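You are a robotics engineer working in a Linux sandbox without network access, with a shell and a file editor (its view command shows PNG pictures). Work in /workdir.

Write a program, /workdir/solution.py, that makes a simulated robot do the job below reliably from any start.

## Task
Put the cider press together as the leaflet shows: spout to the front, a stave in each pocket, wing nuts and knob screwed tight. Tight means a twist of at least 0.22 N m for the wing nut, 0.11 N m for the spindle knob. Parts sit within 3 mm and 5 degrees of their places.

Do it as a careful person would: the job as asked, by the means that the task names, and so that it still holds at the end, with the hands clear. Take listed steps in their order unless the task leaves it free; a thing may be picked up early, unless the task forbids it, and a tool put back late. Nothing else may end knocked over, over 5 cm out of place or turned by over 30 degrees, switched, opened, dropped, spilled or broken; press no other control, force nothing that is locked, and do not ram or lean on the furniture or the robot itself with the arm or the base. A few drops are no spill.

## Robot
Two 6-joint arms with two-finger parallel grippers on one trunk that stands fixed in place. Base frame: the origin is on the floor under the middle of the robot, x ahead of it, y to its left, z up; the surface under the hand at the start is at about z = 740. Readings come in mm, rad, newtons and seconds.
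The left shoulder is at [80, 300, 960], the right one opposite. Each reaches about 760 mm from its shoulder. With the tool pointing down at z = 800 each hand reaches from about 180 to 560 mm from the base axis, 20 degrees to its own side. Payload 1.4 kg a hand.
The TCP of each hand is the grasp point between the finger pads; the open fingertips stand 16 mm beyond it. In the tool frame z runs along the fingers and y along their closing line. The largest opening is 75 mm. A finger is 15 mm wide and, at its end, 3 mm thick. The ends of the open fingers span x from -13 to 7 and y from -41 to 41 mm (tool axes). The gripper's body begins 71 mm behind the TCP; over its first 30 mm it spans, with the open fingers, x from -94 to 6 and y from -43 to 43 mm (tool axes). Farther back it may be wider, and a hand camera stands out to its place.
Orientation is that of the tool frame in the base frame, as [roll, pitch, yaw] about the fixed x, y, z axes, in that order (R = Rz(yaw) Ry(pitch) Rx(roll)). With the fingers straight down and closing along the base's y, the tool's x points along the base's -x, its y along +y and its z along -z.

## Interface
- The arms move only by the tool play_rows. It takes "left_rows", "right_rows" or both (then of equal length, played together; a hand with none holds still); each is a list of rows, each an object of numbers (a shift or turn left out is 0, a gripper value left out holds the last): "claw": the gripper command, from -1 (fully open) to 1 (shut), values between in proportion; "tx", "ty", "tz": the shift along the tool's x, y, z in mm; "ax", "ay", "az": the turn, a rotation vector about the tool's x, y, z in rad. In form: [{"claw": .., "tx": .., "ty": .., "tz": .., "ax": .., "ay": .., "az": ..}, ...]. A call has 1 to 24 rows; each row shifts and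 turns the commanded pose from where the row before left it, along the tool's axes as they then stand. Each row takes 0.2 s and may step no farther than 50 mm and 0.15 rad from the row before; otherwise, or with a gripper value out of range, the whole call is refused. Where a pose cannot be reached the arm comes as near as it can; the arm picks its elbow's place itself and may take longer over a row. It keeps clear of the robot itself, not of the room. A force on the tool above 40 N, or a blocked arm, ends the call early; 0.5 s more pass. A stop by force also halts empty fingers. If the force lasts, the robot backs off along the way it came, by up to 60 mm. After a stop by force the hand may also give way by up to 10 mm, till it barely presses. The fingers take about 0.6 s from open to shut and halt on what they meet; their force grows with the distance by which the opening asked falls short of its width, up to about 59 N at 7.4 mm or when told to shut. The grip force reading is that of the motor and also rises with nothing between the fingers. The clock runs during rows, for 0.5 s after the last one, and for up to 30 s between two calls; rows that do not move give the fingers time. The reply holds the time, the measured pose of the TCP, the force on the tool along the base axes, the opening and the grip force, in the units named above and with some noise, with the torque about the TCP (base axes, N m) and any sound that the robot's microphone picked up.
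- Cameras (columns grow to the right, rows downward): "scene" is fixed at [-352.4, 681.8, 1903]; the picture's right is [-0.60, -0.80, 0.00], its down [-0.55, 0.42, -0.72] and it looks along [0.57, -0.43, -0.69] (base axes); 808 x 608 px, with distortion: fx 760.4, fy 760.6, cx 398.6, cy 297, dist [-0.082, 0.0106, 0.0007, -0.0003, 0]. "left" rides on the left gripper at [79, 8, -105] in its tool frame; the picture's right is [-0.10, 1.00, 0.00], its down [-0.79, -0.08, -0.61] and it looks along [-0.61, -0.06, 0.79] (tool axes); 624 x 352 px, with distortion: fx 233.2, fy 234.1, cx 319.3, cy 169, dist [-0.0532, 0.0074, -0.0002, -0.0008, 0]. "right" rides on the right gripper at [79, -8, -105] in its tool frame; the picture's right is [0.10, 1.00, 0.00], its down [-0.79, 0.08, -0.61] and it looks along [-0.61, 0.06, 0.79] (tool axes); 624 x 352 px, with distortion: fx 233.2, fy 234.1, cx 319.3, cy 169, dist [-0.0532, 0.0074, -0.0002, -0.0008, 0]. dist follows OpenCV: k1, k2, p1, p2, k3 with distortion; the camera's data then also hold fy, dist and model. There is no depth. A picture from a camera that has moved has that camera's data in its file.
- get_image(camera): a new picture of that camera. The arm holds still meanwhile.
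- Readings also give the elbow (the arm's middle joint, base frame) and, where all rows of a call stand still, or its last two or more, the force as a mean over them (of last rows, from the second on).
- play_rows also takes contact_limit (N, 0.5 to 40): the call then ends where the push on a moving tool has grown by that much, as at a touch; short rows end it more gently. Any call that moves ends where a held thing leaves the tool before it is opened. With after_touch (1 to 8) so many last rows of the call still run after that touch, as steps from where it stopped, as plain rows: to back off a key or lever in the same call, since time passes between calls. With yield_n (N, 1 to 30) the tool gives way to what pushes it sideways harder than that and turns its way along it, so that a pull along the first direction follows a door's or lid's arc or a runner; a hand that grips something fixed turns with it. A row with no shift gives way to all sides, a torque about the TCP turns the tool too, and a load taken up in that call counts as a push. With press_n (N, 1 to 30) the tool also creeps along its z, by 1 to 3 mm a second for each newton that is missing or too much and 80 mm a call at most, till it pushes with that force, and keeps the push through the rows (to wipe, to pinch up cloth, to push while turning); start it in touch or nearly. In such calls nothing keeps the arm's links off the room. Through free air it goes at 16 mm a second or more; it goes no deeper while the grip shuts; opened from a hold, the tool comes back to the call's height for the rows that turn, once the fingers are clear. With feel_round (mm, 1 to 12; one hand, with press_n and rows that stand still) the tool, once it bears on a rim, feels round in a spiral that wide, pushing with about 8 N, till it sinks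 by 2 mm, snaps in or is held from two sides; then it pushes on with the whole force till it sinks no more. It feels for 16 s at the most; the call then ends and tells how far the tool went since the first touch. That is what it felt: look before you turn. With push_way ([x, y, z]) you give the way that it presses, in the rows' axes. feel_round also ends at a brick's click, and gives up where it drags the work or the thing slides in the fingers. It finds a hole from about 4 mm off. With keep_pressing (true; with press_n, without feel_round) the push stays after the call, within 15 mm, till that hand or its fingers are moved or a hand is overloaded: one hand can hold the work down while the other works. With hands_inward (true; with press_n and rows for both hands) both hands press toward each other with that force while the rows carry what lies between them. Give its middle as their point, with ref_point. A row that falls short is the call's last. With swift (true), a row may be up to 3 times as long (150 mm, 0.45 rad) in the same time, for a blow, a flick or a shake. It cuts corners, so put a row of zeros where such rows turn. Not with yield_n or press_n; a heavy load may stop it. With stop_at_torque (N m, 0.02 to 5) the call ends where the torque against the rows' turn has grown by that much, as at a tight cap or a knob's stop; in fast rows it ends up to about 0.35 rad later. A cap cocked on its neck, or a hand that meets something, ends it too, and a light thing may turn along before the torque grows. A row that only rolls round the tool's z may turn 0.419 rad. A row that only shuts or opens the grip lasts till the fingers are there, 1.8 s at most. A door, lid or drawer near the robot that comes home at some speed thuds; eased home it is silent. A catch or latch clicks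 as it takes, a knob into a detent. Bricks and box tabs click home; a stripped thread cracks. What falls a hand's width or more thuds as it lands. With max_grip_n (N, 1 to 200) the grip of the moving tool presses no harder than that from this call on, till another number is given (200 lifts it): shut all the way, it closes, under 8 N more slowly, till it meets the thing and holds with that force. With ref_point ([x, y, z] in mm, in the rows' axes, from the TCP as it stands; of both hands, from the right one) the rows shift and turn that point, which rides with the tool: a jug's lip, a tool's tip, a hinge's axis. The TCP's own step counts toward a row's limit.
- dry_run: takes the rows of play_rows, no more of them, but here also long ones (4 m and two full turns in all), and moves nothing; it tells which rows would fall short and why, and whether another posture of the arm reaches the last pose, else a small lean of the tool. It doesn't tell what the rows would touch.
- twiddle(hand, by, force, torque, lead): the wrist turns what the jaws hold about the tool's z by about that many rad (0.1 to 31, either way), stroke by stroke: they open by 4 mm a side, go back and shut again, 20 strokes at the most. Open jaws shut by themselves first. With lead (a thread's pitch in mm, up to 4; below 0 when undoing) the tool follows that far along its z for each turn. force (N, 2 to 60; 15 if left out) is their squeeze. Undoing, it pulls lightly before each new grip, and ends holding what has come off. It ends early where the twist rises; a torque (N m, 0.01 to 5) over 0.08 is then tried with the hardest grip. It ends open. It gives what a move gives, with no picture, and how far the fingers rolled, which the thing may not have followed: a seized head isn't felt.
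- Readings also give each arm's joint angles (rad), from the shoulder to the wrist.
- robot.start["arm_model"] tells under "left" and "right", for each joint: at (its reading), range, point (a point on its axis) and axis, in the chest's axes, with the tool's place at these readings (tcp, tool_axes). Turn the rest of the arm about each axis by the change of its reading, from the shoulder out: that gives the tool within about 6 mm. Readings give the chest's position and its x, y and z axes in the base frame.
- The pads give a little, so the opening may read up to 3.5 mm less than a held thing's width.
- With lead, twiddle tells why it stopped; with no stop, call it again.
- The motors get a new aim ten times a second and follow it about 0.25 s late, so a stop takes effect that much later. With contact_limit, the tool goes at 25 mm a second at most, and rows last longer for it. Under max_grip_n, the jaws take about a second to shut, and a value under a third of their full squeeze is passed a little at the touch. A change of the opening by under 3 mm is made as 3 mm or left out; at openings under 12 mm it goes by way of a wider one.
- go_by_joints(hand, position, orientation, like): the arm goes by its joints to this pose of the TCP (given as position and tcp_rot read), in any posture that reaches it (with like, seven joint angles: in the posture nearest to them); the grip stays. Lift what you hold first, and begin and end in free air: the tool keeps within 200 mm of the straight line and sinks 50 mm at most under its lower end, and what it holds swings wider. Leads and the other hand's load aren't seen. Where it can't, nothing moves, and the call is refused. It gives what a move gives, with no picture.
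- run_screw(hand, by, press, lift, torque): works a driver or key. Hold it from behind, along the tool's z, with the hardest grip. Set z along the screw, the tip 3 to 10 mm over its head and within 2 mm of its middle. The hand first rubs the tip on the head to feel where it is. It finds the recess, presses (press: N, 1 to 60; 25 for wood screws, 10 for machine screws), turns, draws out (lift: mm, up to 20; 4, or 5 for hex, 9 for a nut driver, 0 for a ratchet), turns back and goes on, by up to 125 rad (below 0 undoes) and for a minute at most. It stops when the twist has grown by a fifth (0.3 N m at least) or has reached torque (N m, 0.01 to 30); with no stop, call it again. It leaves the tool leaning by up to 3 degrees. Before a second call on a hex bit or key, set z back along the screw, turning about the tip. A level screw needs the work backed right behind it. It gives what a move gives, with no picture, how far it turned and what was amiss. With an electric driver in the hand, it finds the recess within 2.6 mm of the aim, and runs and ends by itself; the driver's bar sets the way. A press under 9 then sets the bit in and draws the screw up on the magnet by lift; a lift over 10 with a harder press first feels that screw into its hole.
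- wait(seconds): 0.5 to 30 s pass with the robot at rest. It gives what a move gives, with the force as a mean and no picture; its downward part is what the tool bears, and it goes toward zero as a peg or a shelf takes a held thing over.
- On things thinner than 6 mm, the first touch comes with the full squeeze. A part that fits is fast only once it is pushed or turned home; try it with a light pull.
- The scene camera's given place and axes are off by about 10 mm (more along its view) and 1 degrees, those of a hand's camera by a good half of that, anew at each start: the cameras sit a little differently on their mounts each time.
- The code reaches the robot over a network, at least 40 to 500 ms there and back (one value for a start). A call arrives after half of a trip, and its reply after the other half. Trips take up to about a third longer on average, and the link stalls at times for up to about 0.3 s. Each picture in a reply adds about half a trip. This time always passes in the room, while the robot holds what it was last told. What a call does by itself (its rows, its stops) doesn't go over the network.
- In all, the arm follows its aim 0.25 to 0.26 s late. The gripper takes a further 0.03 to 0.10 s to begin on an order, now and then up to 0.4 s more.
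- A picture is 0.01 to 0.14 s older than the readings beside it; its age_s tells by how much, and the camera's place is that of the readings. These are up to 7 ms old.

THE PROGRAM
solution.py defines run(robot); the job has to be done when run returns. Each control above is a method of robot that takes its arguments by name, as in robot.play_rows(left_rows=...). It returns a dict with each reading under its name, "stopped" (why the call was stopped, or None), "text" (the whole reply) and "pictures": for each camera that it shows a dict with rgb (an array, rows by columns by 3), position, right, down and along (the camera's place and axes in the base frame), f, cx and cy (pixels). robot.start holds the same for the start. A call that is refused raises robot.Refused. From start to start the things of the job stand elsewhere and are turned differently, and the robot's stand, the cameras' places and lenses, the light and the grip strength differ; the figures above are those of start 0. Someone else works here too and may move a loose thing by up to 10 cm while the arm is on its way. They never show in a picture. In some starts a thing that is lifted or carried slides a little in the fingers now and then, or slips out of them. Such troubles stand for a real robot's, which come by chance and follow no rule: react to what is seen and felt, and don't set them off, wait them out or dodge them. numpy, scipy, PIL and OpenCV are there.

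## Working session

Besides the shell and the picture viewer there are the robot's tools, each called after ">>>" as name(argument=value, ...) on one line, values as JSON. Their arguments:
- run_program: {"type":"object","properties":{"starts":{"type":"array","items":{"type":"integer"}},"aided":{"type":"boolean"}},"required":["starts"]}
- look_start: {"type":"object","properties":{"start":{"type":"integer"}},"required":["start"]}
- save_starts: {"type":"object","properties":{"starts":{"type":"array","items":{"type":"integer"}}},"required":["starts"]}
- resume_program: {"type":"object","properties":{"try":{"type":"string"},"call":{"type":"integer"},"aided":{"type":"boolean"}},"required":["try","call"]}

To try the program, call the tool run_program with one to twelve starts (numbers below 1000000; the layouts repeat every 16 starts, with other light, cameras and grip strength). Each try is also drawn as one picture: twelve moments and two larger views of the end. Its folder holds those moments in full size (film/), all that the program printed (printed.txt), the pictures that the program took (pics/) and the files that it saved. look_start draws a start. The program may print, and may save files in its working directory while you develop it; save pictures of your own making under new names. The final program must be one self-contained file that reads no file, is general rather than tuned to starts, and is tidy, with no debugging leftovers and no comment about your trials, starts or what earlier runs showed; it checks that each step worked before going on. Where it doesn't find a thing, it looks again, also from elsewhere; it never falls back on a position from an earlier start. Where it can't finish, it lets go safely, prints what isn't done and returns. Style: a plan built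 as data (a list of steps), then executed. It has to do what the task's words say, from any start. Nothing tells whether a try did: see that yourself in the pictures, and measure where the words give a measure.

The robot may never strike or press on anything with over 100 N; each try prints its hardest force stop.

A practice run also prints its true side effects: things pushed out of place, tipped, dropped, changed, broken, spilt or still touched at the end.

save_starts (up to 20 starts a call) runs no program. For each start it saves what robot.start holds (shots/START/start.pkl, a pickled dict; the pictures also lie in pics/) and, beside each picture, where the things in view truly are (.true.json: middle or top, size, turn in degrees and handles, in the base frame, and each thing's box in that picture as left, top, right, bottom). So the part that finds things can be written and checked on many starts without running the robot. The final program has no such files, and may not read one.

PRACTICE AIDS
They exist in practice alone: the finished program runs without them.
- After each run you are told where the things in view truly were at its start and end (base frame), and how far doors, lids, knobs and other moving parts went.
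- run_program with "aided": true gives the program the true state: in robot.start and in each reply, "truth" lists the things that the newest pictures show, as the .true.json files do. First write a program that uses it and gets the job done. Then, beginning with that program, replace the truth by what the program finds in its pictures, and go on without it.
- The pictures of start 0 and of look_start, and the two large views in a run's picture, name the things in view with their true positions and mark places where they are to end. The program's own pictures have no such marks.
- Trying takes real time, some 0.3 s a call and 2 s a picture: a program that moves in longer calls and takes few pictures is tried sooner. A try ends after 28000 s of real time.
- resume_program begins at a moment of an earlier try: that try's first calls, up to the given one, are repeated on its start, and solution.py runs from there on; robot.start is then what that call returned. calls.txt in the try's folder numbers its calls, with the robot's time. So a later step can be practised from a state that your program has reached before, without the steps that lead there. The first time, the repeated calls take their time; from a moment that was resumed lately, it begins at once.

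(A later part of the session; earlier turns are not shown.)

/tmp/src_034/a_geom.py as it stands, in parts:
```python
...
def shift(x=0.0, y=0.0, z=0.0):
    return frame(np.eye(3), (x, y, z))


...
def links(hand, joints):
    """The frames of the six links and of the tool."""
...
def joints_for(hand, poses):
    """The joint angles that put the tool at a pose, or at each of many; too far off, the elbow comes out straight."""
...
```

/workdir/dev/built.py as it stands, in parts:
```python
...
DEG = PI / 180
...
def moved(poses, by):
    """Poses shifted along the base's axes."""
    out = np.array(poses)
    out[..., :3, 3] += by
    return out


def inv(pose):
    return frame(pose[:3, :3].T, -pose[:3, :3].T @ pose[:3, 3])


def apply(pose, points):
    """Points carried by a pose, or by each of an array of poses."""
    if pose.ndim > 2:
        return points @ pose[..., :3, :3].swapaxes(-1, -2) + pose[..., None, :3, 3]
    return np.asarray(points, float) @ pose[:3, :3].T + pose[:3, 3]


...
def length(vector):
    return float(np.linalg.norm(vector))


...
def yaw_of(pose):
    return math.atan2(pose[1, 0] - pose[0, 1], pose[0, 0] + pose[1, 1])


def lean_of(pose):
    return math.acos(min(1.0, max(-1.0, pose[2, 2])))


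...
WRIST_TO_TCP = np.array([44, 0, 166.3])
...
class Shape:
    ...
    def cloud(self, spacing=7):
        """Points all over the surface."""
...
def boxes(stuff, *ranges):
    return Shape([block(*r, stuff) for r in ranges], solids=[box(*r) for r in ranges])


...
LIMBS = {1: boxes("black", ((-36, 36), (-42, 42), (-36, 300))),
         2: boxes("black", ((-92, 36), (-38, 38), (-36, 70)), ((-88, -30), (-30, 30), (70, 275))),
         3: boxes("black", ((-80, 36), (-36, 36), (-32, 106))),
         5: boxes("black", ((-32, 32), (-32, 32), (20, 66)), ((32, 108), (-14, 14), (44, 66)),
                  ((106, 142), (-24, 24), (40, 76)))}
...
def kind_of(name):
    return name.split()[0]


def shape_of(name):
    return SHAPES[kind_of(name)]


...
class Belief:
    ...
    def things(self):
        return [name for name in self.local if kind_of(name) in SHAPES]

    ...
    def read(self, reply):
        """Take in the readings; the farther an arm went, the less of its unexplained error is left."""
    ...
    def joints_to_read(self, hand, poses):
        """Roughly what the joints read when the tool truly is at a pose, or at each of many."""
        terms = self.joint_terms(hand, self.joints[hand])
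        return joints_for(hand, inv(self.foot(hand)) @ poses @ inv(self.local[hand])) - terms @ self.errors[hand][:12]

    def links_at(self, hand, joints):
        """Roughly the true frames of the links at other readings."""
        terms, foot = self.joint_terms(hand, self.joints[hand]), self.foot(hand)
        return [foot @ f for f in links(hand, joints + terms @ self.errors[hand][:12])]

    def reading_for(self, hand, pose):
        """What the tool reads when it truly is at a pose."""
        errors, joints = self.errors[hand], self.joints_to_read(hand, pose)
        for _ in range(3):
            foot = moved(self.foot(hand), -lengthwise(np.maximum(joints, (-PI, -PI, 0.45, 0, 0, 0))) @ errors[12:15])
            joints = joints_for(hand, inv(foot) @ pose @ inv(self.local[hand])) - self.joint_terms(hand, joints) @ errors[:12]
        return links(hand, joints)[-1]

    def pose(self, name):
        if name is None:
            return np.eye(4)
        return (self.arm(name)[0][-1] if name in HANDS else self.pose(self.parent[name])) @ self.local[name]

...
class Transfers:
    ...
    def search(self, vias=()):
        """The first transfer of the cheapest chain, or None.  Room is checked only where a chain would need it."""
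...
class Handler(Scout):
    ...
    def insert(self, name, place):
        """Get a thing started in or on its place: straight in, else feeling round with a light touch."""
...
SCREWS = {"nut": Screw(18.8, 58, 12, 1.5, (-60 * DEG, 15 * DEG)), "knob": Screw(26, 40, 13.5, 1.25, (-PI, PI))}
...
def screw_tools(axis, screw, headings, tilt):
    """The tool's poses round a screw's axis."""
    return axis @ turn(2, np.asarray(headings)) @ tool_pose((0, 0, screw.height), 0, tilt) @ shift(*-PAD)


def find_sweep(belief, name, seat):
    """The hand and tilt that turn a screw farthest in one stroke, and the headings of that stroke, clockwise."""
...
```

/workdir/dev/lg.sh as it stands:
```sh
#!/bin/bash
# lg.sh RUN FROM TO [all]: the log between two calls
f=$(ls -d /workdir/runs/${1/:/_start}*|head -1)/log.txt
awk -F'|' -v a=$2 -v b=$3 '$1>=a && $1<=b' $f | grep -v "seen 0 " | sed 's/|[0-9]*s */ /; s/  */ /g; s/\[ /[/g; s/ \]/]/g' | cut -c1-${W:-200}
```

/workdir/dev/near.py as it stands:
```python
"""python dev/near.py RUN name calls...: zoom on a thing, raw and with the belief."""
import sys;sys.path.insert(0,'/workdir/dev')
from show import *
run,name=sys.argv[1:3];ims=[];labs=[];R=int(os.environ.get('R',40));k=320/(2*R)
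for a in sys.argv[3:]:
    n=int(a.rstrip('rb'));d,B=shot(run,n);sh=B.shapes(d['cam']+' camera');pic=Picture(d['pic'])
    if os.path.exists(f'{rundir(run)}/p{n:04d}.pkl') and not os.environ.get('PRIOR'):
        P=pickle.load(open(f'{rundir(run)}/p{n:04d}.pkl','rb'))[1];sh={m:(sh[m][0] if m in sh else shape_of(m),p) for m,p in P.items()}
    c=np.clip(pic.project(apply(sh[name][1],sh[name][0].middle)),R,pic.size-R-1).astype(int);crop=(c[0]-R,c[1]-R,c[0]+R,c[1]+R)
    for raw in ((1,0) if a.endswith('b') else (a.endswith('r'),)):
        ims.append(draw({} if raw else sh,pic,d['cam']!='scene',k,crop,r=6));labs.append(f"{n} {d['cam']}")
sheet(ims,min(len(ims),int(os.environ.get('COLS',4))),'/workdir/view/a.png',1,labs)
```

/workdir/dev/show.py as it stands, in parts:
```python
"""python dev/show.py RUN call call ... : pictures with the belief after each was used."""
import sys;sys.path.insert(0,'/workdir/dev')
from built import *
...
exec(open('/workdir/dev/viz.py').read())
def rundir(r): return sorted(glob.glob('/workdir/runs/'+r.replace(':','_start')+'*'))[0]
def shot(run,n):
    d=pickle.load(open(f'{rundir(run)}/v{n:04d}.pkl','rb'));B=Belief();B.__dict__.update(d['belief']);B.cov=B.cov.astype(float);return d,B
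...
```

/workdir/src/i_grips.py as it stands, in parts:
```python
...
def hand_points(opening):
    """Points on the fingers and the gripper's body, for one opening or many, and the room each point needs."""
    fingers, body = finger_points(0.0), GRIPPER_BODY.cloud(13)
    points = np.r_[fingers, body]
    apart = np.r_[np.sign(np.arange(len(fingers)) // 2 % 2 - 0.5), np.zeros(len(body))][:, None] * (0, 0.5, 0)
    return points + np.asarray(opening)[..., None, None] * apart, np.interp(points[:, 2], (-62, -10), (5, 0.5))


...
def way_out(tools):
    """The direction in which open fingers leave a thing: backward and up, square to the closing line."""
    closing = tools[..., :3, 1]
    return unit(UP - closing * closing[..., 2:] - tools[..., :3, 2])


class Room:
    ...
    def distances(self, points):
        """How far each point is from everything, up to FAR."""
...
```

```bash
cd /workdir; W=170 dev/lg.sh 038:20 384 402 | grep -v " ok sup" ; echo; W=170 dev/lg.sh 038:20 19 45 | grep -v " ok sup" | grep -v " NO sup"; echo;  W=170 dev/lg.sh 038:19 339 352 | grep -v " ok sup" | grep -v " NO sup"
```

```text
384 wait 0 {'seconds': 0.5} l [525.1 -33.1 922.3] F[1.4 -0.3 0.] T[-0.04, -0.05, 0.0] w43.1 r [431. -232.3 905.2] F[-1. -0.8 0.5] T[0.03, 0.0, -0.06] w74.8
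384 CHECKPOINT 12 
384 FETCH yoke right w 26.8 tilt 40 at [628.8 -519.9 739.7]
384 travel right
385 play 17 r [601.3 -527.6 857.2] F[-8.7 4.8 1.] T[0.0, -0.04, -0.01] w40.9
387 play 3 r [608.4 -528.8 831.6] F[-2.9 1.5 0.1] T[0.03, 0.02, 0.01] w40.9
389 play 2 r [618.9 -527.2 813.5] F[-3.8 2.2 0.2] T[0.02, 0.04, 0.02] w40.9
390 play 1 r [619.4 -527.4 813.7] F[-4. 1.6 0.1] T[0.01, -0.08, 0.03] w25.2
391 play 3 r [621.2 -527.1 831.5] F[-1.5 0.3 -5.5] T[0.02, -0.04, -0.01] w25.5
392 PUT yoke base [0. 0. 158.] yaw 0 tilt 41 drop 0
393 play 24 l [304.6 342. 1088.5] F[2.3 2. 0.2] T[0.0, -0.07, -0.05] w43.1
394 play 1 l [288.5 347.5 1087.9] F[-1.2 -1.2 -2.9] T[-0.01, -0.07, 0.08] w43.1
394 travel right
395 play 24 r [535.2 -42.8 1044.2] F[-1.5 -0.7 -4.6] T[0.01, -0.02, -0.04] w20.4
395 MISHAP the yoke has left the fingers
396 play 1 r [534.7 -43.1 1046.5] F[0.1 0.1 -0.1] T[0.03, 0.01, 0.01] w40.3
396 FIND yoke
397 play 8 r [408. -42.1 943.3] F[4.2 4.1 1.5] T[-0.06, 0.07, -0.01] w75.0
398 seek yoke True
398 FETCH yoke right w 26.8 tilt 50 at [667.6 -144.4 743.5]
398 travel right
399 play 24 r [642.2 -174.1 859.2] F[-5.3 -0.7 0.4] T[-0.04, 0.05, 0.0] w40.9
400 R yoke NO sup 0.20 seen 366 sur 35 [32.5 -10.1 20.5] [-7.9 4.7 13.4]
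400 MISHAP the yoke is not where it was
400 INSPECT yoke
401 play 11 r [645.7 -223.6 853.4] F[4.4 0.3 0.] T[-0.02, 0.07, 0.05] w75.0
402 R yoke NO sup 0.11 seen 561 sur 3 [-0.9 1. -0.6] [1.2 -0.2 -0.3]

19 wait 0 {'seconds': 0.5} l [339.1 150. 1009.1] F[-0.8 1.3 -0.7] T[-0.01, -0.02, 0.0] w75.0 r [339.5 -150.2 1010.7] F[-0.7 -0.3 0.7] T[0.01, 0.03, 0.01] w75.0
19 CHECKPOINT 0 
19 FETCH yoke right w 9.6 tilt 62 at [645.1 -43.7 743.6]
19 travel right
20 play 21 r [650.1 -82.6 888.6] F[-13. -0.6 -0.6] T[-0.04, -0.05, -0.04] w23.2
22 play 3 r [655.5 -67.5 867.] F[-8.9 -1.3 0.1] T[0.0, -0.07, 0.02] w23.2
24 play 2 r [655.4 -52.3 849.5] F[-8.2 -1. 0.1] T[0.03, -0.07, 0.07] w23.2
25 play 1 r [655.9 -52.4 849.7] F[-2.7 -1.2 0.4] T[0.03, 0.02, 0.02] w21.0
25 MISHAP the fingers closed to 21.0 mm on the yoke
26 play 1 r [656.5 -53. 850.2] F[-3.1 -1.4 0.7] T[-0.01, -0.02, -0.02] w24.1
27 play 4 r [653.8 -78.5 890.7] F[-3.2 -0.3 -0.2] T[0.0, -0.06, 0.0] w24.1
27 INSPECT yoke
28 play 18 r [513. -8.2 860.7] F[2.3 0.8 -0.4] T[0.01, 0.05, 0.02] w74.8
29 FETCH yoke right w 26.8 tilt 40 at [646.7 -42.8 743.4]
29 travel right
30 play 11 r [633.5 -40.7 867.6] F[-7. -3.9 -0.8] T[0.02, -0.11, -0.05] w40.6
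32 play 3 r [641. -40.8 839.] F[-3.6 -1.6 0.9] T[0.0, 0.03, 0.0] w40.6
34 play 3 r [652.2 -37.9 817.6] F[3.2 2.4 -0.1] T[0.01, 0.03, -0.05] w40.6
35 play 1 r [651.7 -39.9 816.2] F[-7.9 -2.7 -0.7] T[-0.05, -0.03, -0.01] w40.6
36 play 1 r [651.6 -40.1 819.1] F[-2.7 -1.5 -0.9] T[0.01, -0.04, 0.0] w25.2
37 play 3 r [650.4 -40.6 836.8] F[-1.4 -0.8 -4.7] T[0.03, -0.06, 0.0] w25.2
38 PUT yoke None [628. -520. 740.] yaw 0 tilt 50 drop 0.0
38 travel right
39 play 24 r [545.2 -435.9 1044.6] F[3.4 0. -3.4] T[0.04, -0.03, 0.04] w25.2
40 play 13 r [623.2 -520.2 848.7] F[-10.8 1.6 -3.4] T[0.01, -0.06, 0.02] w25.2
42 play 3 r [626.2 -523.4 819.3] F[-1.2 0.6 -3.] T[0.04, 0.06, 0.01] w25.2
43 play 2 r [623.2 -522.4 811.3] F[-0.3 0.6 1.7] T[0.15, 0.12, 0.03] w25.2
44 play 1 r [622.6 -522.5 811.1] F[-1.5 0.7 0.7] T[0.01, 0.0, -0.01] w40.3
45 play 4 r [611.4 -505.6 852.6] F[4.8 -0.7 -2.] T[0.0, -0.05, 0.03] w40.3

339 wait 0 {'seconds': 0.5} l [434. 10.4 937.9] F[-0.2 -0.2 -0.4] T[-0.02, 0.0, 0.0] w43.9 r [294.2 -349.2 1090.4] F[0.2 0.7 -0.5] T[0.02, -0.06, -0.04] w75.0
339 CHECKPOINT 12 
339 FETCH yoke right w 9.6 tilt 60 at [691.4 2.2 739.4]
340 play 21 l [295.7 350.5 1090.] F[0.3 0.6 1.3] T[0.03, -0.02, -0.01] w43.9
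340 travel right
341 play 24 r [667.2 -33.1 871.] F[-6.7 -3.8 0.] T[0.0, 0.02, 0.04] w23.2
342 play 1 r [669. -15.9 858.8] F[0.9 0.2 1.4] T[-0.05, 0.08, 0.02] w23.2
344 play 3 r [681.6 -5.3 840.6] F[1.4 0. 1.7] T[-0.05, 0.07, 0.04] w23.2
346 play 2 r [693.3 1.3 825.5] F[-1.4 -1. 0.3] T[-0.03, 0.01, -0.02] w23.2
347 play 1 r [690.2 1.9 819.4] F[1.6 0.9 -0.9] T[-0.02, 0.0, 0.01] w23.2
348 play 1 r [689.9 1. 818.8] F[1.3 1.1 -0.2] T[-0.01, 0.0, 0.01] w23.2
349 play 1 r [689.9 1.3 818.7] F[0.6 -0.2 -0.7] T[0.03, -0.03, -0.01] w21.2
349 MISHAP the fingers closed to 21.2 mm on the yoke
350 play 1 r [688.7 0.4 816.4] F[-0.5 -0.9 0.3] T[0.02, -0.02, 0.04] w24.2
351 play 4 r [669.5 -11.1 860.8] F[6.7 3.3 -2.] T[0.04, -0.08, -0.01] w24.2
351 INSPECT yoke
352 play 22 l [697.7 140.4 840.3] F[-9.2 1.6 1.1] T[-0.02, -0.02, -0.04] w75.0
```

```bash
cd /workdir; cat > dev/slid.py <<'E'
"""How held things moved in the fingers on their way: slid.py RUN..."""
import sys,re,glob;sys.path.insert(0,'/workdir/dev')
from show import *
np.set_printoptions(precision=1,suppress=True,linewidth=190)
for r in sys.argv[1:]:
  for d in sorted(glob.glob('/workdir/runs/'+r.replace(':','_start')+'*')):
    L=open(d+'/log.txt').read().split('\n');out=[]
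    for i,l in enumerate(L):
        m=re.search(r'PUT (\w+(?: \d(?= ))?) ',l)
        if m:
            n=m.group(1);kind=kind_of(n)
            for k in L[i+1:i+14]:
                q=re.search(rf'^(\d+).* [LR] {n} (ok|NO) sup (\S+) seen (\d+) sur (\S+) \[(.*)\] \[(.*)\]',k)
                if q:
                    o=np.array((q.group(6)+' '+q.group(7)).split(),float);o[3:]*=DEG
                    mid=o[:3]+np.cross(o[3:],shape_of(n).middle);rot=length(o[3:5] if kind in('hoop','plate','washer','knob') else o[3:])/DEG
                    if length(mid)>2 or rot>3 or q.group(2)=='NO':out.append(f"{q.group(1)}{kind[:3]}{'!' if q.group(2)=='NO' else ''}:{length(mid):.0f}mm/{rot:.0f}")
                    break
    print(d[-7:],*out)
E
python dev/slid.py 038 037 036
```

```text
start18 147sta:4mm/6 180sta:12mm/9 184sta:3mm/0 208sta:3mm/2 284sta:3mm/4 312sta:3mm/3
start19 146sta:2mm/4 244sta:3mm/2
start20 96sta:1mm/3 146sta:2mm/1 171sta:4mm/2 246sta:2mm/3 398yok:2mm/3
start23 82sta!:1mm/0 131sta:3mm/1 156sta:5mm/4 178sta:2mm/2 203sta:10mm/3 252sta:11mm/5 284sta:5mm/2 425yok:4mm/0
start24 300sta:13mm/13 304sta:12mm/14 430was:3mm/1
start27 80sta!:2mm/0 154sta:7mm/4 179sta!:1mm/1 227sta:13mm/9 266sta:4mm/2 297sta:4mm/3 326sta:14mm/14 330sta:12mm/16 360sta:2mm/2
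start30 103sta:5mm/2 129sta:1mm/3
start31 144sta:1mm/4 167sta:2mm/1 248sta:3mm/2 292sta:4mm/5
_start2 119sta:2mm/1 150sta:2mm/1 212sta:5mm/4
_start3
_start7 105sta:3mm/2
_start0
```

```bash
cd /workdir; W=170 dev/lg.sh 038:31 470 492 | grep -v " ok sup" | grep -v " NO sup" | head -40;  W=170 dev/lg.sh 038:31 470 492 | grep "nut 1 \(ok\|NO\)"; cat > /tmp/q.py <<'E'
import sys;sys.path.insert(0,'/workdir/dev')
from show import *
np.set_printoptions(precision=1,suppress=True,linewidth=190)
for r in ('038:19','038:31'):
    fs=sorted(glob.glob(rundir(r)+'/v0*.pkl'));n=int(fs[-1][-8:-4]);d,B=shot(r,n);print(r,n,B.table.tolist())
    for m in ('nut 1','nut 2','rest','rack','base'):print('  ',m,B.parent[m],B.pose(m)[:3,3],'yaw %.0f lean %.0f'%(yaw_of(B.pose(m))/DEG,lean_of(B.pose(m))/DEG),B.pose(m)[:3,2])
E
python /tmp/q.py
```

```text
470 wait 0 {'seconds': 0.5} l [398.7 14.6 987.] F[0.5 -0.6 -0.3] T[0.02, 0.01, 0.02] w74.5 r [475.3 -99.9 1012.9] F[-0.5 0. -1.1] T[-0.02, 0.01, 0.02] w33.9
470 CHECKPOINT 15 
470 FETCH nut 1 left w 45 tilt 9 at [327.6 95.3 749.2]
471 play 16 r [292.7 -348.8 1090.5] F[2.2 -0.8 2.7] T[0.0, -0.02, 0.01] w33.9
471 travel left
472 play 24 l [290.2 67.7 829.6] F[-4.9 2.7 -0.1] T[-0.05, -0.02, -0.04] w56.7
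473 play 4 l [331.1 72.8 811.5] F[-3.3 2.7 0.8] T[-0.03, -0.01, 0.01] w56.7
475 play 3 l [335.9 84.1 786.2] F[-1.2 0.1 0.6] T[0.06, 0.04, 0.05] w56.7
477 play 3 l [336.9 82.7 781.2] F[-8.2 4.7 6.2] T[0.12, 0.18, -0.02] w56.7 the left forearm leant on something, up to 22 N
478 play 1 l [333.3 82. 780.] F[2.8 -2.6 -1.2] T[0.06, 0.0, -0.03] w56.7 the left forearm leant on something, up to 30 N stops so far: 1 stopped in row 1 (left hand): the
479 play 1 l [337.2 82.4 775.3] F[-11. 5.2 6.4] T[0.15, 0.25, 0.02] w56.7 the left forearm leant on something, up to 23 N stops so far: 1
480 play 1 l [335.2 81.3 771.6] F[-5.7 1.3 6.9] T[0.14, 0.14, 0.04] w0.0 the left forearm leant on something, up to 19 N stops so far: 1
480 MISHAP the fingers closed to 0.0 mm on the nut 1
481 play 1 l [334.8 82.7 773.2] F[-6.2 3.3 1.7] T[0.03, 0.08, -0.01] w57.4 the left forearm leant on something, up to 9 N stops so far: 1
482 play 4 l [344.5 78.7 818.] F[0.6 -1.2 -0.6] T[-0.03, -0.01, -0.04] w57.4 the left forearm leant on something, up to 6 N stops so far: 1
482 INSPECT nut 1
483 play 21 l [343. 109.5 816.8] F[1.6 -0.7 -0.7] T[0.04, 0.01, 0.01] w74.9 stops so far: 1
484 FETCH nut 1 right w 45 tilt 15 at [323.3 82.6 759.1]
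485 play 24 l [304.2 340.1 1070.1] F[2. 0.4 1.4] T[-0.05, 0.04, -0.04] w74.9 stops so far: 1
486 play 2 l [289.4 349.4 1083.7] F[2.3 -0.9 1.6] T[0.05, -0.06, 0.04] w74.9 stops so far: 1
486 travel right
487 play 24 r [329.2 63.9 841.5] F[-2.5 -3.2 0.7] T[-0.06, 0.05, 0.04] w56.7 stops so far: 1
488 play 1 r [329.9 67.3 827.9] F[-1.2 -0.7 0.7] T[-0.01, 0.03, 0.0] w56.7 stops so far: 1
489 MISHAP the nut 1 has moved
490 play 4 r [327.6 55.7 876.] F[0.2 0.8 0.2] T[0.05, -0.01, 0.01] w56.7 stops so far: 1
490 INSPECT nut 1
491 play 24 l [478.2 211.3 854.3] F[-4.9 -0.8 -0.9] T[0.1, 0.0, 0.05] w74.9 stops so far: 1
492 play 3 l [485.8 188.8 823.5] F[-2.3 -0.2 0.6] T[0.01, 0.06, -0.02] w74.9 stops so far: 1
474 L nut 1 ok sup 0.69 seen 89 sur 1 [0.6 -0.1 -0.4] [2.4 -0.8 -10.]
476 L nut 1 ok sup 0.66 seen 101 sur 1 [-0.1 -0.5 0.4] [0.9 0.9 1.6]
484 L nut 1 ok sup 0.60 seen 74 sur 24 [-20.6 8.1 -0.8] [-1.5 -0.2 13.3]
489 R nut 1 ok sup 0.66 seen 97 sur 29 [-18.7 -6.7 -4.] [2. -0.6 -1.1]
038:19 580 [[230.0, 950.0], [-690.0, 700.0]]
   nut 1 None [ 262.3 -159.3  748.9] yaw 59 lean 91 [ 0.6 -0.8 -0. ]
   nut 2 base [445.8 103.  944.6] yaw 54 lean 0 [0. 0. 1.]
   rest None [320.3  22.1 740.1] yaw -10 lean 0 [-0.  0.  1.]
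   rack None [386.  303.7 740. ] yaw -8 lean 0 [-0. -0.  1.]
   base None [445.8   1.4 740.1] yaw 0 lean 0 [-0. -0.  1.]
038:31 514 [[310.0, 1040.0], [-700.0, 690.0]]
   nut 1 None [314.   69.  748.9] yaw 88 lean 90 [ 0.9 -0.3 -0. ]
   nut 2 None [ 364.8 -129.8  740. ] yaw 110 lean 0 [0. 0. 1.]
   rest None [327.7 -10.2 739.9] yaw -7 lean 0 [-0. -0.  1.]
   rack None [402.3 259.5 739.8] yaw -0 lean 0 [0. 0. 1.]
   base None [496.7  -1.1 740.2] yaw -0 lean 0 [0. 0. 1.]
```

```bash
cd /workdir; W=170 dev/lg.sh 038:24 289 310 | grep -v " ok sup.*\[.*xx" | grep "stave 6\|play\|travel" | cut -c1-130 | sed 's/T\[.*\] w/w/'; R=90 python dev/near.py 038:24 "stave 6" 298b 300b 302b 304b
```

```text
289 FETCH stave 6 left w 10 tilt 20 at [399.9 286.1 745.9]
289 travel left
290 play 24 l [387.3 277. 894.9] F[1.8 0.2 -0.5] w22.1
291 play 2 l [387.1 282.5 893.3] F[3.4 0.7 -1.2] w22.1
292 L stave 6 ok sup 0.84 seen 71 sur 8 [1.8 0.4 -0.3] [-0.1 -0.7 0.1]
293 play 3 l [390.8 285.4 865.4] F[-0.4 -0.4 0.8] w22.1
294 L stave 6 ok sup 0.78 seen 81 sur 5 [0.7 0.7 -0.6] [1.3 -0.2 0.4]
295 play 2 l [396. 286.8 841.4] F[3.5 -0.5 0.8] w22.1
296 play 1 l [396.2 286.3 841.3] F[-0.8 -0.4 0.4] w9.1
297 play 4 l [398.3 285.8 869.2] F[-0.4 -0.3 -1.6] w9.1
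298 L stave 6 ok sup 0.86 seen 88 sur 5 [-0.5 -2.3 -1.2] [-0. 0.4 -0.]
298 PUT stave 6 pan [-52.6 -19.2 3.2] yaw 20 tilt 20 drop 0
298 travel left
299 play 21 l [419.9 75.8 909.9] F[-2.4 1.4 -1.1] w9.0
300 L stave 6 ok sup 0.70 seen 95 sur 4 [-0.2 -22.7 6.2] [-13.2 0.3 2.]
300 MISHAP the stave 6 has turned in the fingers
301 play 3 l [420.9 75.3 927.7] F[0.3 -0.6 -1.5] w9.0
302 L stave 6 ok sup 0.73 seen 94 sur 2 [0.1 1.1 1.8] [-0.2 0.2 0.8]
302 PUT stave 6 pan [-52.6 -19.2 15.2] yaw 20 tilt 7 drop 12
302 travel left
303 play 4 l [418.5 75.2 906.7] F[-3. 1.6 -1.4] w9.0
304 L stave 6 ok sup 0.74 seen 117 sur 3 [1.3 23.2 -1.6] [13.5 -0.9 -3.1]
304 MISHAP the stave 6 has turned in the fingers
305 play 3 l [419.2 74.4 925.2] F[3.5 -2.1 0.2] w9.0
306 L stave 6 ok sup 0.76 seen 86 sur 1 [-0.2 -0.2 -0.3] [0.1 0.2 -0.]
306 PUT stave 6 pan [-52.6 -19.2 3.2] yaw 20 tilt 20 drop 0
306 travel left
307 play 4 l [418. 74.9 910.2] F[6.5 -4. 0.1] w9.0
308 L stave 6 ok sup 0.67 seen 85 sur 3 [-0.2 -0.1 -0.] [-0. 0.3 -0.1]
309 play 1 l [435.8 87.3 890.] F[-4. 1.3 -1.1] w9.0
310 L stave 6 ok sup 0.72 seen 56 sur 2 [-0.3 -0.2 -0.] [-0.1 0.3 0.1]
```

View /workdir/view/a.png

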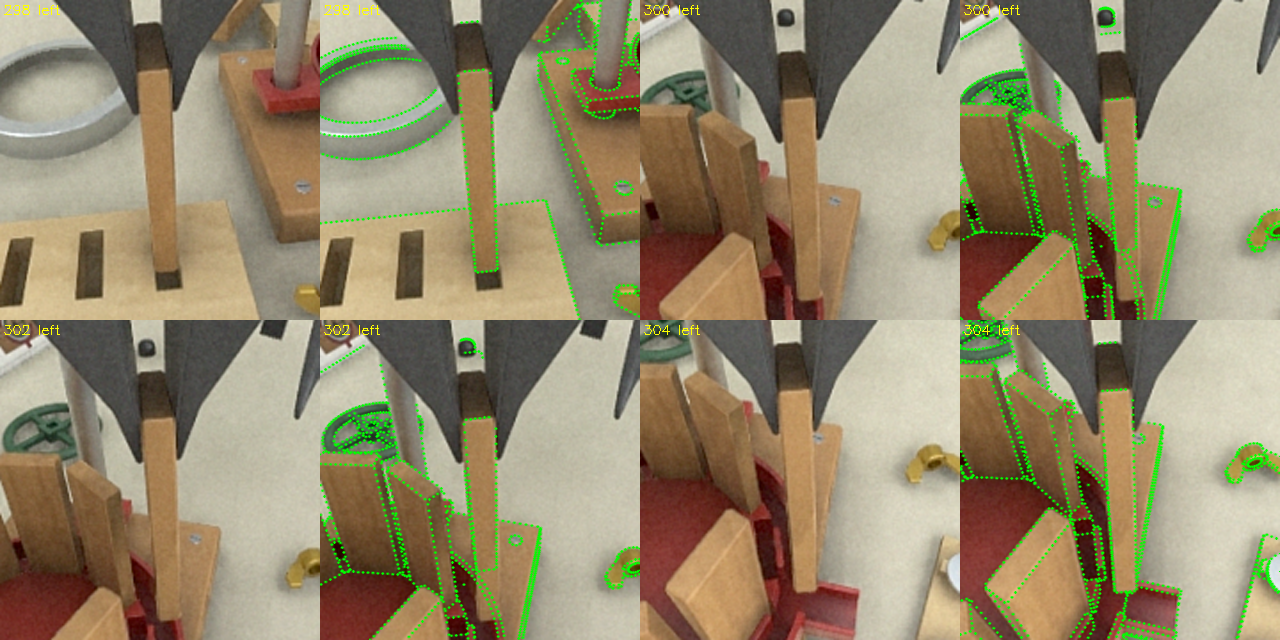

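```bash
cd /workdir; for s in 18 19 23 24 27 20 30 31; do echo -n "$s: "; grep -h "FETCH \(pan\|hoop\|plate\|wheel\|yoke\)" runs/038_start$s/log.txt | awk '!s[$3]++' | sed 's/.*FETCH \([a-z]*\).*at /\1/; s/  */ /g' | tr '\n' ' '; echo; done; grep -l "leant\|pressed on\|struck" runs/038*/log.txt; grep -h "leant" runs/038*/log.txt | sed 's/ .*w[0-9.]* the/ the/' | cut -c1-90; for s in 18 19 23 24 27 20 30 31; do grep -h "heard\|sound\|thud\|click" runs/038_start$s/log.txt | sed "s/ .* w[0-9.]* /  $s: /" | cut -c1-100; done;  W=130 dev/lg.sh 038:18 724 790 | grep -v " ok sup" | grep -v " NO sup" | sed 's/T\[.*\] w/w/' | head -70
```

```text
18: yoke[614. 73.8 749.3] pan[ 370.7 -337.2 740. ] hoop[677.9 329. 739.9] plate[677.8 526. 740.1] wheel[ 633.2 -202.4 739.9] 
19: pan[ 368.8 -319.6 740.1] hoop[564.8 236.5 739.9] plate[624.7 396.7 740.1] yoke[691.4 2.2 739.4] 
23: yoke[613.5 164.2 740.5] pan[ 358.3 -266.3 740.1] hoop[515.3 474.5 739.9] plate[346.3 634.4 740.2] 
24: pan[ 419.5 -224.2 740. ] hoop[563.3 359.2 739.9] plate[477.3 557.6 740. ] yoke[711.9 161. 739.3] wheel[ 612.3 -138.8 739.9] 
27: yoke[621. 32.3 741.1] pan[ 314.5 -328.3 740. ] hoop[528.1 249.8 740. ] plate[337. 424.2 740.1] 
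20: yoke[645.1 -43.7 743.6] pan[ 468.2 -365.9 740. ] hoop[735.3 172.2 740. ] plate[478.9 422.5 740.2] 
30: yoke[581.5 126.5 745.7] pan[ 378.7 -157.4 740.1] hoop[590.2 350.2 739.9] plate[623.1 525.6 740. ] 
31: pan[ 397.3 -325.6 740. ] hoop[583.2 270.8 739.9] plate[389.6 434.8 740.2] yoke[679. -82.8 756.2] 
runs/038_start31/log.txt
477|1653s the left forearm leant on something, up to 22 N
478|1656s the measured one
479|1658s the left forearm leant on something, up to 23 N stops so far: 1
480|1663s the left forearm leant on something, up to 19 N stops so far: 1
481|1665s the left forearm leant on something, up to 9 N stops so far: 1
482|1668s the left forearm leant on something, up to 6 N stops so far: 1
724 wait 0 {'seconds': 0.5} l [406.7 140.7 1018.] F[0.1 0.9 0.3] w75.0 r [480.6 42.2 1067.3] F[-3.7 -1.1 -1.7]
724 CHECKPOINT 18 
724 FETCH knob right w 26 tilt 45 at [616.6 -384.8 740.]
724 travel right
725 play 24 r [586. -398. 814.7] F[1.1 -0.8 2.1] w38.2
727 play 3 r [596.1 -393.5 785.6] F[-6.2 3.4 2.2] w38.2
729 play 3 r [604.2 -387.6 763.5] F[-2.6 0.3 1.3] w38.2
730 play 1 r [604.8 -388.1 763.4] F[-1.9 0.7 0.3] w25.8
731 play 3 r [606.8 -387.9 783.2] F[3.2 -0.8 -2.5] w25.8
732 PUT knob yoke [0. 0. 99.7] yaw -135 tilt 44 drop 6
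732 travel right
733 play 24 r [488.8 37.6 1062.4] F[2.2 0.1 0.7] w25.5
734 play 1 r [490.3 47.9 1049.8] F[8.2 4.3 3.7] w25.5
736 play 1 r [489.5 49.5 1035.8] F[7.9 4.1 3.3] w25.5
737 doubt 1.21 weight 0.16
738 play 4 l [446. 95.2 1019.1] F[-3.4 1.1 0.3] w75.0
740 play 1 r [488.8 50. 1029.9] F[7.5 4.1 3.3] w25.5
740 off knob [0.3 3.6 4.5] [0.1 -0. 0.6]
741 play 1 r [491.5 46.8 1033.3] F[-1.2 -1. -1.5] w25.5
741 off knob [0.1 -0.4 8.] [0.1 -0.3 0.]
742 play 6 r [490.9 47. 1026.6] F[1.3 0.7 3.3] w25.5
743 play 10 r [483.4 52.7 1026.5] F[-7.5 -5.8 -1.3] w25.5
744 play 5 r [485. 51.4 1028.2] F[-1.2 -0.8 -3.4] w25.5
745 play 1 r [485.3 50.9 1028.3] F[3.5 4.7 3.6] w25.5
746 play 1 r [485.2 50.6 1026.9] F[-0.2 0.4 -0.5] w37.5
747 play 4 r [470.1 39.2 1072.4] F[0. 0.1 -0.9] w37.5
748 off knob [0. 0.1 2.4] [0.4 -1.7 -46.5]
749 play 15 l [290.6 346.6 1090.4] F[2.6 0.9 2.] w75.0
749 travel right
750 play 7 r [473.7 33.9 1059.4] F[0. 0.5 -0.7] w40.7
752 play 4 r [486.7 47.4 1032.4] F[0. -0.5 1.4] w40.7
754 play 7 r [496.2 49.1 1029.5] F[-7.9 -2.2 -3.8] w40.7
755 play 1 r [495.1 47.3 1016.4] F[-12. -4. -1.9] w26.0
756 play 14 {'stop_at_torque': 0.11} r [481.1 56.1 1018.] F[3.3 2.4 0.7] w25.8
757 play 1 r [483.1 55.7 1022.6] F[-1.8 -3.6 -2.5] w39.8
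759 play 24 r [471.6 57.2 1008.8] F[0.4 -2.5 -0.8] w40.7
760 play 1 r [469.5 64.4 1010.9] F[3.4 2.4 0.2] w22.5
761 play 24 {'stop_at_torque': 0.11} r [469.2 63.9 1010.5] F[8.8 11.5 3.4] w22.3
762 play 2 r [451.9 58.2 1008.8] F[-0.8 6.1 3.7] w0.0
762 twist 208.11 lag [-0.9 11.7 -21.5 12.8 1. 6.9]
763 play 3 r [452.8 31.4 1002.7] F[1. 0.8 1.1] w0.0 stopped in row 1 (right hand): the held thing left the too
763 twist 208.22 lag [1. 12.6 -22.3 14.5 1. 14.9]
764 play 3 r [452.6 35.4 1001.1] F[-0.1 -1.4 1.4] w0.0
764 twist 213.90 lag [0.4 11.4 -19.2 16.3 0.2 10.8]
765 play 1 r [455.7 44.7 1006.4] F[-0.8 0.5 0.7] w25.3
767 play 24 r [455.6 44.3 1006.1] F[1.5 4.1 2.6] w25.5
768 play 1 r [450.2 36.4 1000.5] F[1.3 4.6 3.2] w0.0
768 MISHAP the fingers closed to 0.0 mm on the knob
769 play 4 r [449.6 35. 1000.6] F[-1.6 -7.2 -1.9] w0.0
769 INSPECT knob
770 play 20 l [574.3 119.7 1036.6] F[-5.4 -0.2 -1.1] w75.0
771 travel right
772 play 24 r [472.6 31.5 1128.6] F[-2.2 -1.1 -1.5] w40.0
773 play 7 r [468.3 24.7 1050.1] F[5. 5.1 1.6] w40.0
775 play 4 r [476.3 36.2 1023.1] F[2.7 0.7 2.2] w40.0
777 play 7 r [496.4 40.6 1033.7] F[3. 2. 2.6] w40.0
778 play 1 r [499.2 34.6 1013.3] F[-5.6 -2. -0.5] w23.7
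779 play 15 {'stop_at_torque': 0.11} r [488.4 25.8 981.7] F[-3.7 -1.4 -0.4] w23.5 stopped in row 3 (right h
780 play 2 r [488.4 29.3 993.3] F[9.2 1.8 5.] w23.5
780 twist -4.30 lag [-0.1 1.2 -0.4 1.9 0.3 -0.3]
781 play 2 r [489.2 30.5 1000.] F[2. -0.5 0.8] w23.5
781 twist -9.13 lag [0.1 2.4 -2. 4.4 1.1 0.4]
782 play 2 r [488.1 29.8 1000.5] F[2.7 -1.4 2.] w23.2
782 twist -6.40 lag [0.3 2.1 -1.6 4.2 1.1 0.7]
783 play 2 r [483.8 28.2 1000.] F[2.4 -4.6 2.8] w16.8
783 twist -4.73 lag [0.5 2.2 -1.6 3.1 1.6 2.3]
784 play 2 r [483.2 28.6 1000.5] F[5.9 -4.8 2.7] w17.7
784 twist -2.59 lag [0.7 1.9 -1.3 2.9 2.5 4.8]
785 play 2 r [482.9 28.8 1000.9] F[2.2 -6.5 -0.5] w18.9
785 twist -1.98 lag [1. 1.8 -1.4 3.4 3.1 6.]
```

```bash
cd /workdir; W=130 dev/lg.sh 038:18 748 759 | grep -v "play"; cat > /tmp/q.py <<'E'
import sys;sys.path.insert(0,'/workdir/dev')
from show import *
np.set_printoptions(precision=1,suppress=True,linewidth=190)
for n in (735,739,748,751,753,758,766,774,776):
    d,B=shot('038:18',n);h='right';T=B.pose(h)
    print(n,d['cam'],'q',B.joints[h]/DEG,'true',T[:3,3],'read',links(h,B.joints[h])[-1][:3,3],'knob',B.pose('knob')[:3,3],'yoke',B.pose('yoke')[:3,3],'foot',B.errors[h][12:15])
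B=shot('038:18',751)[1];h,t,a=find_sweep(B,'knob',shift(z=93.7));print(h,t/DEG,a/DEG)
for x in a[::3]:print(B.joints_to_read(h,screw_tools(B.pose('yoke')@shift(z=102),SCREWS['knob'],x,t))/DEG,joints_for(h,B.reading_for(h,screw_tools(B.pose('yoke')@shift(z=102),SCREWS['knob'],x,t)))/DEG)
E
python /tmp/q.py; sed -n 140,164p src/a_geom.py
```

```text
748 R wheel ok sup 0.67 seen 394 sur 3 [-0.7 0.1 0.3] [-0.2 -0.1 0.]
748 R yoke ok sup 0.77 seen 140 sur 2 [0. -0.3 -0.2] [-0.1 -0.1 -0.1]
748 R base NO sup 0.34 seen 13 sur 1 [0. 0.2 0.1] [0. -0. 0.]
748 R nut 2 ok sup 0.66 seen 55 sur 3 [0.2 -0.3 0.] [0.3 -0. -0.5]
748 R knob ok sup 0.86 seen 46 sur 2 [0.5 0.6 -0.3] [1.2 -2.5 -2.6]
748 off knob [0. 0.1 2.4] [0.4 -1.7 -46.5]
749 travel right
751 R wheel ok sup 0.53 seen 409 sur 5 [-0.2 -1. 0.7] [-0. -0. 0.2]
751 R yoke ok sup 0.65 seen 74 sur 7 [-0.5 -0.3 -0.5] [-0.1 0.1 -0.1]
751 R base NO sup 0.00 seen 3 sur -1
751 R nut 2 ok sup 0.69 seen 12 sur 1 [-0.1 0.2 0.] [0.1 -0. -0.]
751 R knob ok sup 0.86 seen 49 sur 3 [-0.6 -0.1 0.] [0.4 2.6 -0.8]
753 R wheel ok sup 0.49 seen 410 sur 7 [-0.8 0.2 -0.4] [0.3 -0.1 0.]
753 R yoke ok sup 0.74 seen 253 sur 5 [-0.2 -0.6 -0.1] [-0. -0.1 0.2]
753 R knob ok sup 0.91 seen 53 sur 4 [0.1 0.4 -0.2] [0.2 -1.4 0.5]
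758 R yoke ok sup 0.74 seen 329 sur 2 [-0.2 -0.2 0.2] [-0. 0.1 0.1]
758 R base ok sup 0.53 seen 28 sur 8 [0.8 0.1 -0.1] [0. 0. 0.1]
758 R knob ok sup 0.91 seen 54 sur 2 [0.4 0.2 -0.1] [1. -0.8 5.1]
735 right q [ 32.9  43.9  35.9  61.3 -28.4 -32.9] true [ 499.4   38.  1038.1] read [ 490.3   47.9 1049.8] knob [ 501.3   44.7 1022.4] yoke [501.5  46.3 898. ] foot [17.8 -2.2 -3.7]
739 left q [ 33.4  41.4  43.5  56.1 -27.2 -32.6] true [ 499.8   39.1 1023.3] read [ 489.7   49.3 1035.3] knob [ 501.8   46.  1007.5] yoke [501.6  46.3 898. ] foot [17.8 -2.3 -3.7]
748 right q [41.1 28.4 58.  46.6  7.4  9.4] true [ 480.3   30.4 1060.5] read [ 470.1   39.2 1072.4] knob [ 502.    46.1 1000.2] yoke [501.6  46.3 898. ] foot [17.8 -2.2 -3.6]
751 right q [ 35.5  15.2  89.8  13.  -13.1  -7.6] true [ 483.9   27.  1045.3] read [ 473.7   33.9 1059.4] knob [ 502.1   46.3 1000.1] yoke [501.6  46.4 898. ] foot [17.9 -2.2 -3.6]
753 right q [ 35.8  19.5  90.7   7.2 -13.   -7.5] true [ 498.3   39.2 1017.9] read [ 486.7   47.4 1032.4] knob [ 501.7   46.3 1000.1] yoke [501.6  46.4 898. ] foot [17.8 -2.2 -3.6]
758 right q [49.4 29.9 73.5 26.5 39.9 30.7] true [ 496.1   45.9 1010.9] read [ 483.1   55.7 1022.6] knob [501.9  46.5 999.5] yoke [501.6  46.4 898. ] foot [17.8 -2.2 -3.6]
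766 right q [54.4 53.2 32.  85.  59.5 98.8] true [469.5  34.1 999.4] read [ 455.7   44.7 1006.4] knob [ 501.8   46.2 1000.2] yoke [501.6  46.4 898. ] foot [17.8 -2.2 -3.6]
774 right q [ 35.   16.6  85.9  21.4 -13.5  -9.4] true [ 478.1   16.8 1037. ] read [ 468.3   24.7 1050.1] knob [501.9  45.3 999.1] yoke [501.8  45.8 898. ] foot [18.6 -3.5 -3.5]
776 right q [ 35.5  19.3  89.1  14.6 -13.1  -8.2] true [ 487.4   26.7 1009.3] read [ 476.3   36.2 1023.1] knob [501.9  45.3 999.3] yoke [501.8  45.8 898. ] foot [18.6 -3.6 -3.5]
right 59.99999999999999 [ -80.  -85.  -90.  -95. -100. -105. -110. -115. -120. -125. -130. -135. -140. -145. -150. -155. -160. -165. -170. -175. -180.]
[ 26.1  52.2  32.1  66.8 -57.3 -60.5] [ 26.1  55.4  25.2  70.6 -57.5 -60.5]
[ 27.7  33.5  67.2  32.9 -47.6 -38.2] [ 27.7  33.5  67.   33.1 -47.7 -38.2]
[ 30.6  25.1  81.9  16.7 -34.1 -22.7] [ 30.6  25.1  81.8  16.7 -34.2 -22.7]
[ 34.4  20.6  89.3   8.8 -18.4 -11. ] [ 34.4  20.6  89.3   8.8 -18.4 -11. ]
[38.9 19.  91.7  6.6 -1.7 -0.9] [38.9 19.  91.6  6.6 -1.6 -0.9]
[43.4 20.3 89.4  9.1 15.1  9.2] [43.4 20.3 89.3  9.1 15.2  9.2]
[47.4 24.7 82.  17.1 30.8 20.8] [47.4 24.6 81.9 17.2 30.9 20.8]
JOINT_LOW = np.array([-2.58, -1.536, 0.035, -1.536, -1.536, -2.059])
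JOINT_HIGH = np.array([2.58, 2.059, 3.054, 1.536, 1.536, 2.059])
JOINT_AXES = (2, 1, 1, 1, 0, 2)
JOINT_STEPS = (shift(), shift(20), shift(0, 0, 264), shift(-60, 0, 245), shift(0, 0, 74.05), shift())
WRIST_TO_TCP = np.array([44, 0, 166.3])
FOREARM, FOREARM_BEND = math.hypot(60, 245), math.atan2(60, 245)


def shoulder(hand):
    return np.array([60.0, 300.0 * SIDE[hand], 960.0])


def tool_read(reply, hand):
    return frame(Rotation.from_euler("xyz", reply[hand + "_tcp_rot"]).as_matrix(), reply[hand + "_position"])


def links(hand, joints):
    """The frames of the six links and of the tool."""
    pose, out = shift(*shoulder(hand)), []
    for k, (axis, step) in enumerate(zip(JOINT_AXES, JOINT_STEPS)):
        pose = pose @ step @ turn(axis, joints[..., k])
        out.append(pose)
    return out + [pose @ shift(*WRIST_TO_TCP)]
```

```bash
cd /workdir; cat > /tmp/q.py <<'E'
import sys;sys.path.insert(0,'/workdir/dev')
from show import *
np.set_printoptions(precision=1,suppress=True,linewidth=190)
d,B=shot('038:31',476);h='left';T=B.pose(h);print(T[:3,3],T[:3,:3].round(2).tolist(),B.joints[h]/DEG)
for dz in (0,5,22):
    tool=moved(T,-dz*way_out(T));F=B.links_at(h,B.joints_to_read(h,tool))
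    for lab,pts in (('hand',apply(tool,hand_points(57)[0])),('stem',apply(tool,LIMBS[5].cloud(5)-WRIST_TO_TCP)),('l3',apply(F[3],LIMBS[3].cloud(8))),('l2',apply(F[2],LIMBS[2].cloud(8)))):
        best=min((shape_of(n).distances(apply(inv(B.pose(n)),pts)).min(),n) for n in B.things() if n!='nut 1');p=pts[shape_of(best[1]).distances(apply(inv(B.pose(best[1])),pts)).argmin()]
        print(dz,lab,'%.0f'%best[0],best[1],p,'slab %.0f'%boxes("black",((-100,165),(-440,440),(790,852))).distances(pts).min())
E
python /tmp/q.py; grep "^478" runs/038_start31/log.txt | cut -c1-400; K=1.2 python dev/show.py 038:31 474 476
```

```text
[340.5  90.1 785.8] [[-0.93, 0.36, -0.06], [0.36, 0.93, 0.03], [0.06, 0.01, -1.0]] [-35.2  38.9  98.5  43.5   1.3 -17.9]
0 hand 14 hoop [419.5  18.2 870. ] slab 153
0 stem 32 hoop [405.4  30.1 880.9] slab 86
0 l3 4 yoke [476.1  52.2 939.2] slab 186
0 l2 78 yoke [420.5  84.8 992.3] slab 244
5 hand 14 hoop [419.9  18.  875.4] slab 153
5 stem 31 hoop [405.3  30.2 875.9] slab 84
5 l3 4 yoke [476.3  52.  942.6] slab 184
5 l2 75 yoke [425.1  81.3 992.8] slab 243
22 hand 14 hoop [419.5  18.3 858.4] slab 153
22 stem 31 hoop [405.5  30.1 870.4] slab 80
22 l3 4 yoke [476.6  51.7 941.2] slab 179
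22 l2 63 yoke [438.8  71.4 989.8] slab 233
478|1656s     play 1  l [333.3  82.  780. ] F[ 2.8 -2.6 -1.2] T[0.06, 0.0, -0.03] w56.7 the left forearm leant on something, up to 30 N stops so far: 1 stopped in row 1 (left hand): the arm was blocked; the commanded pose is now the measured one
```

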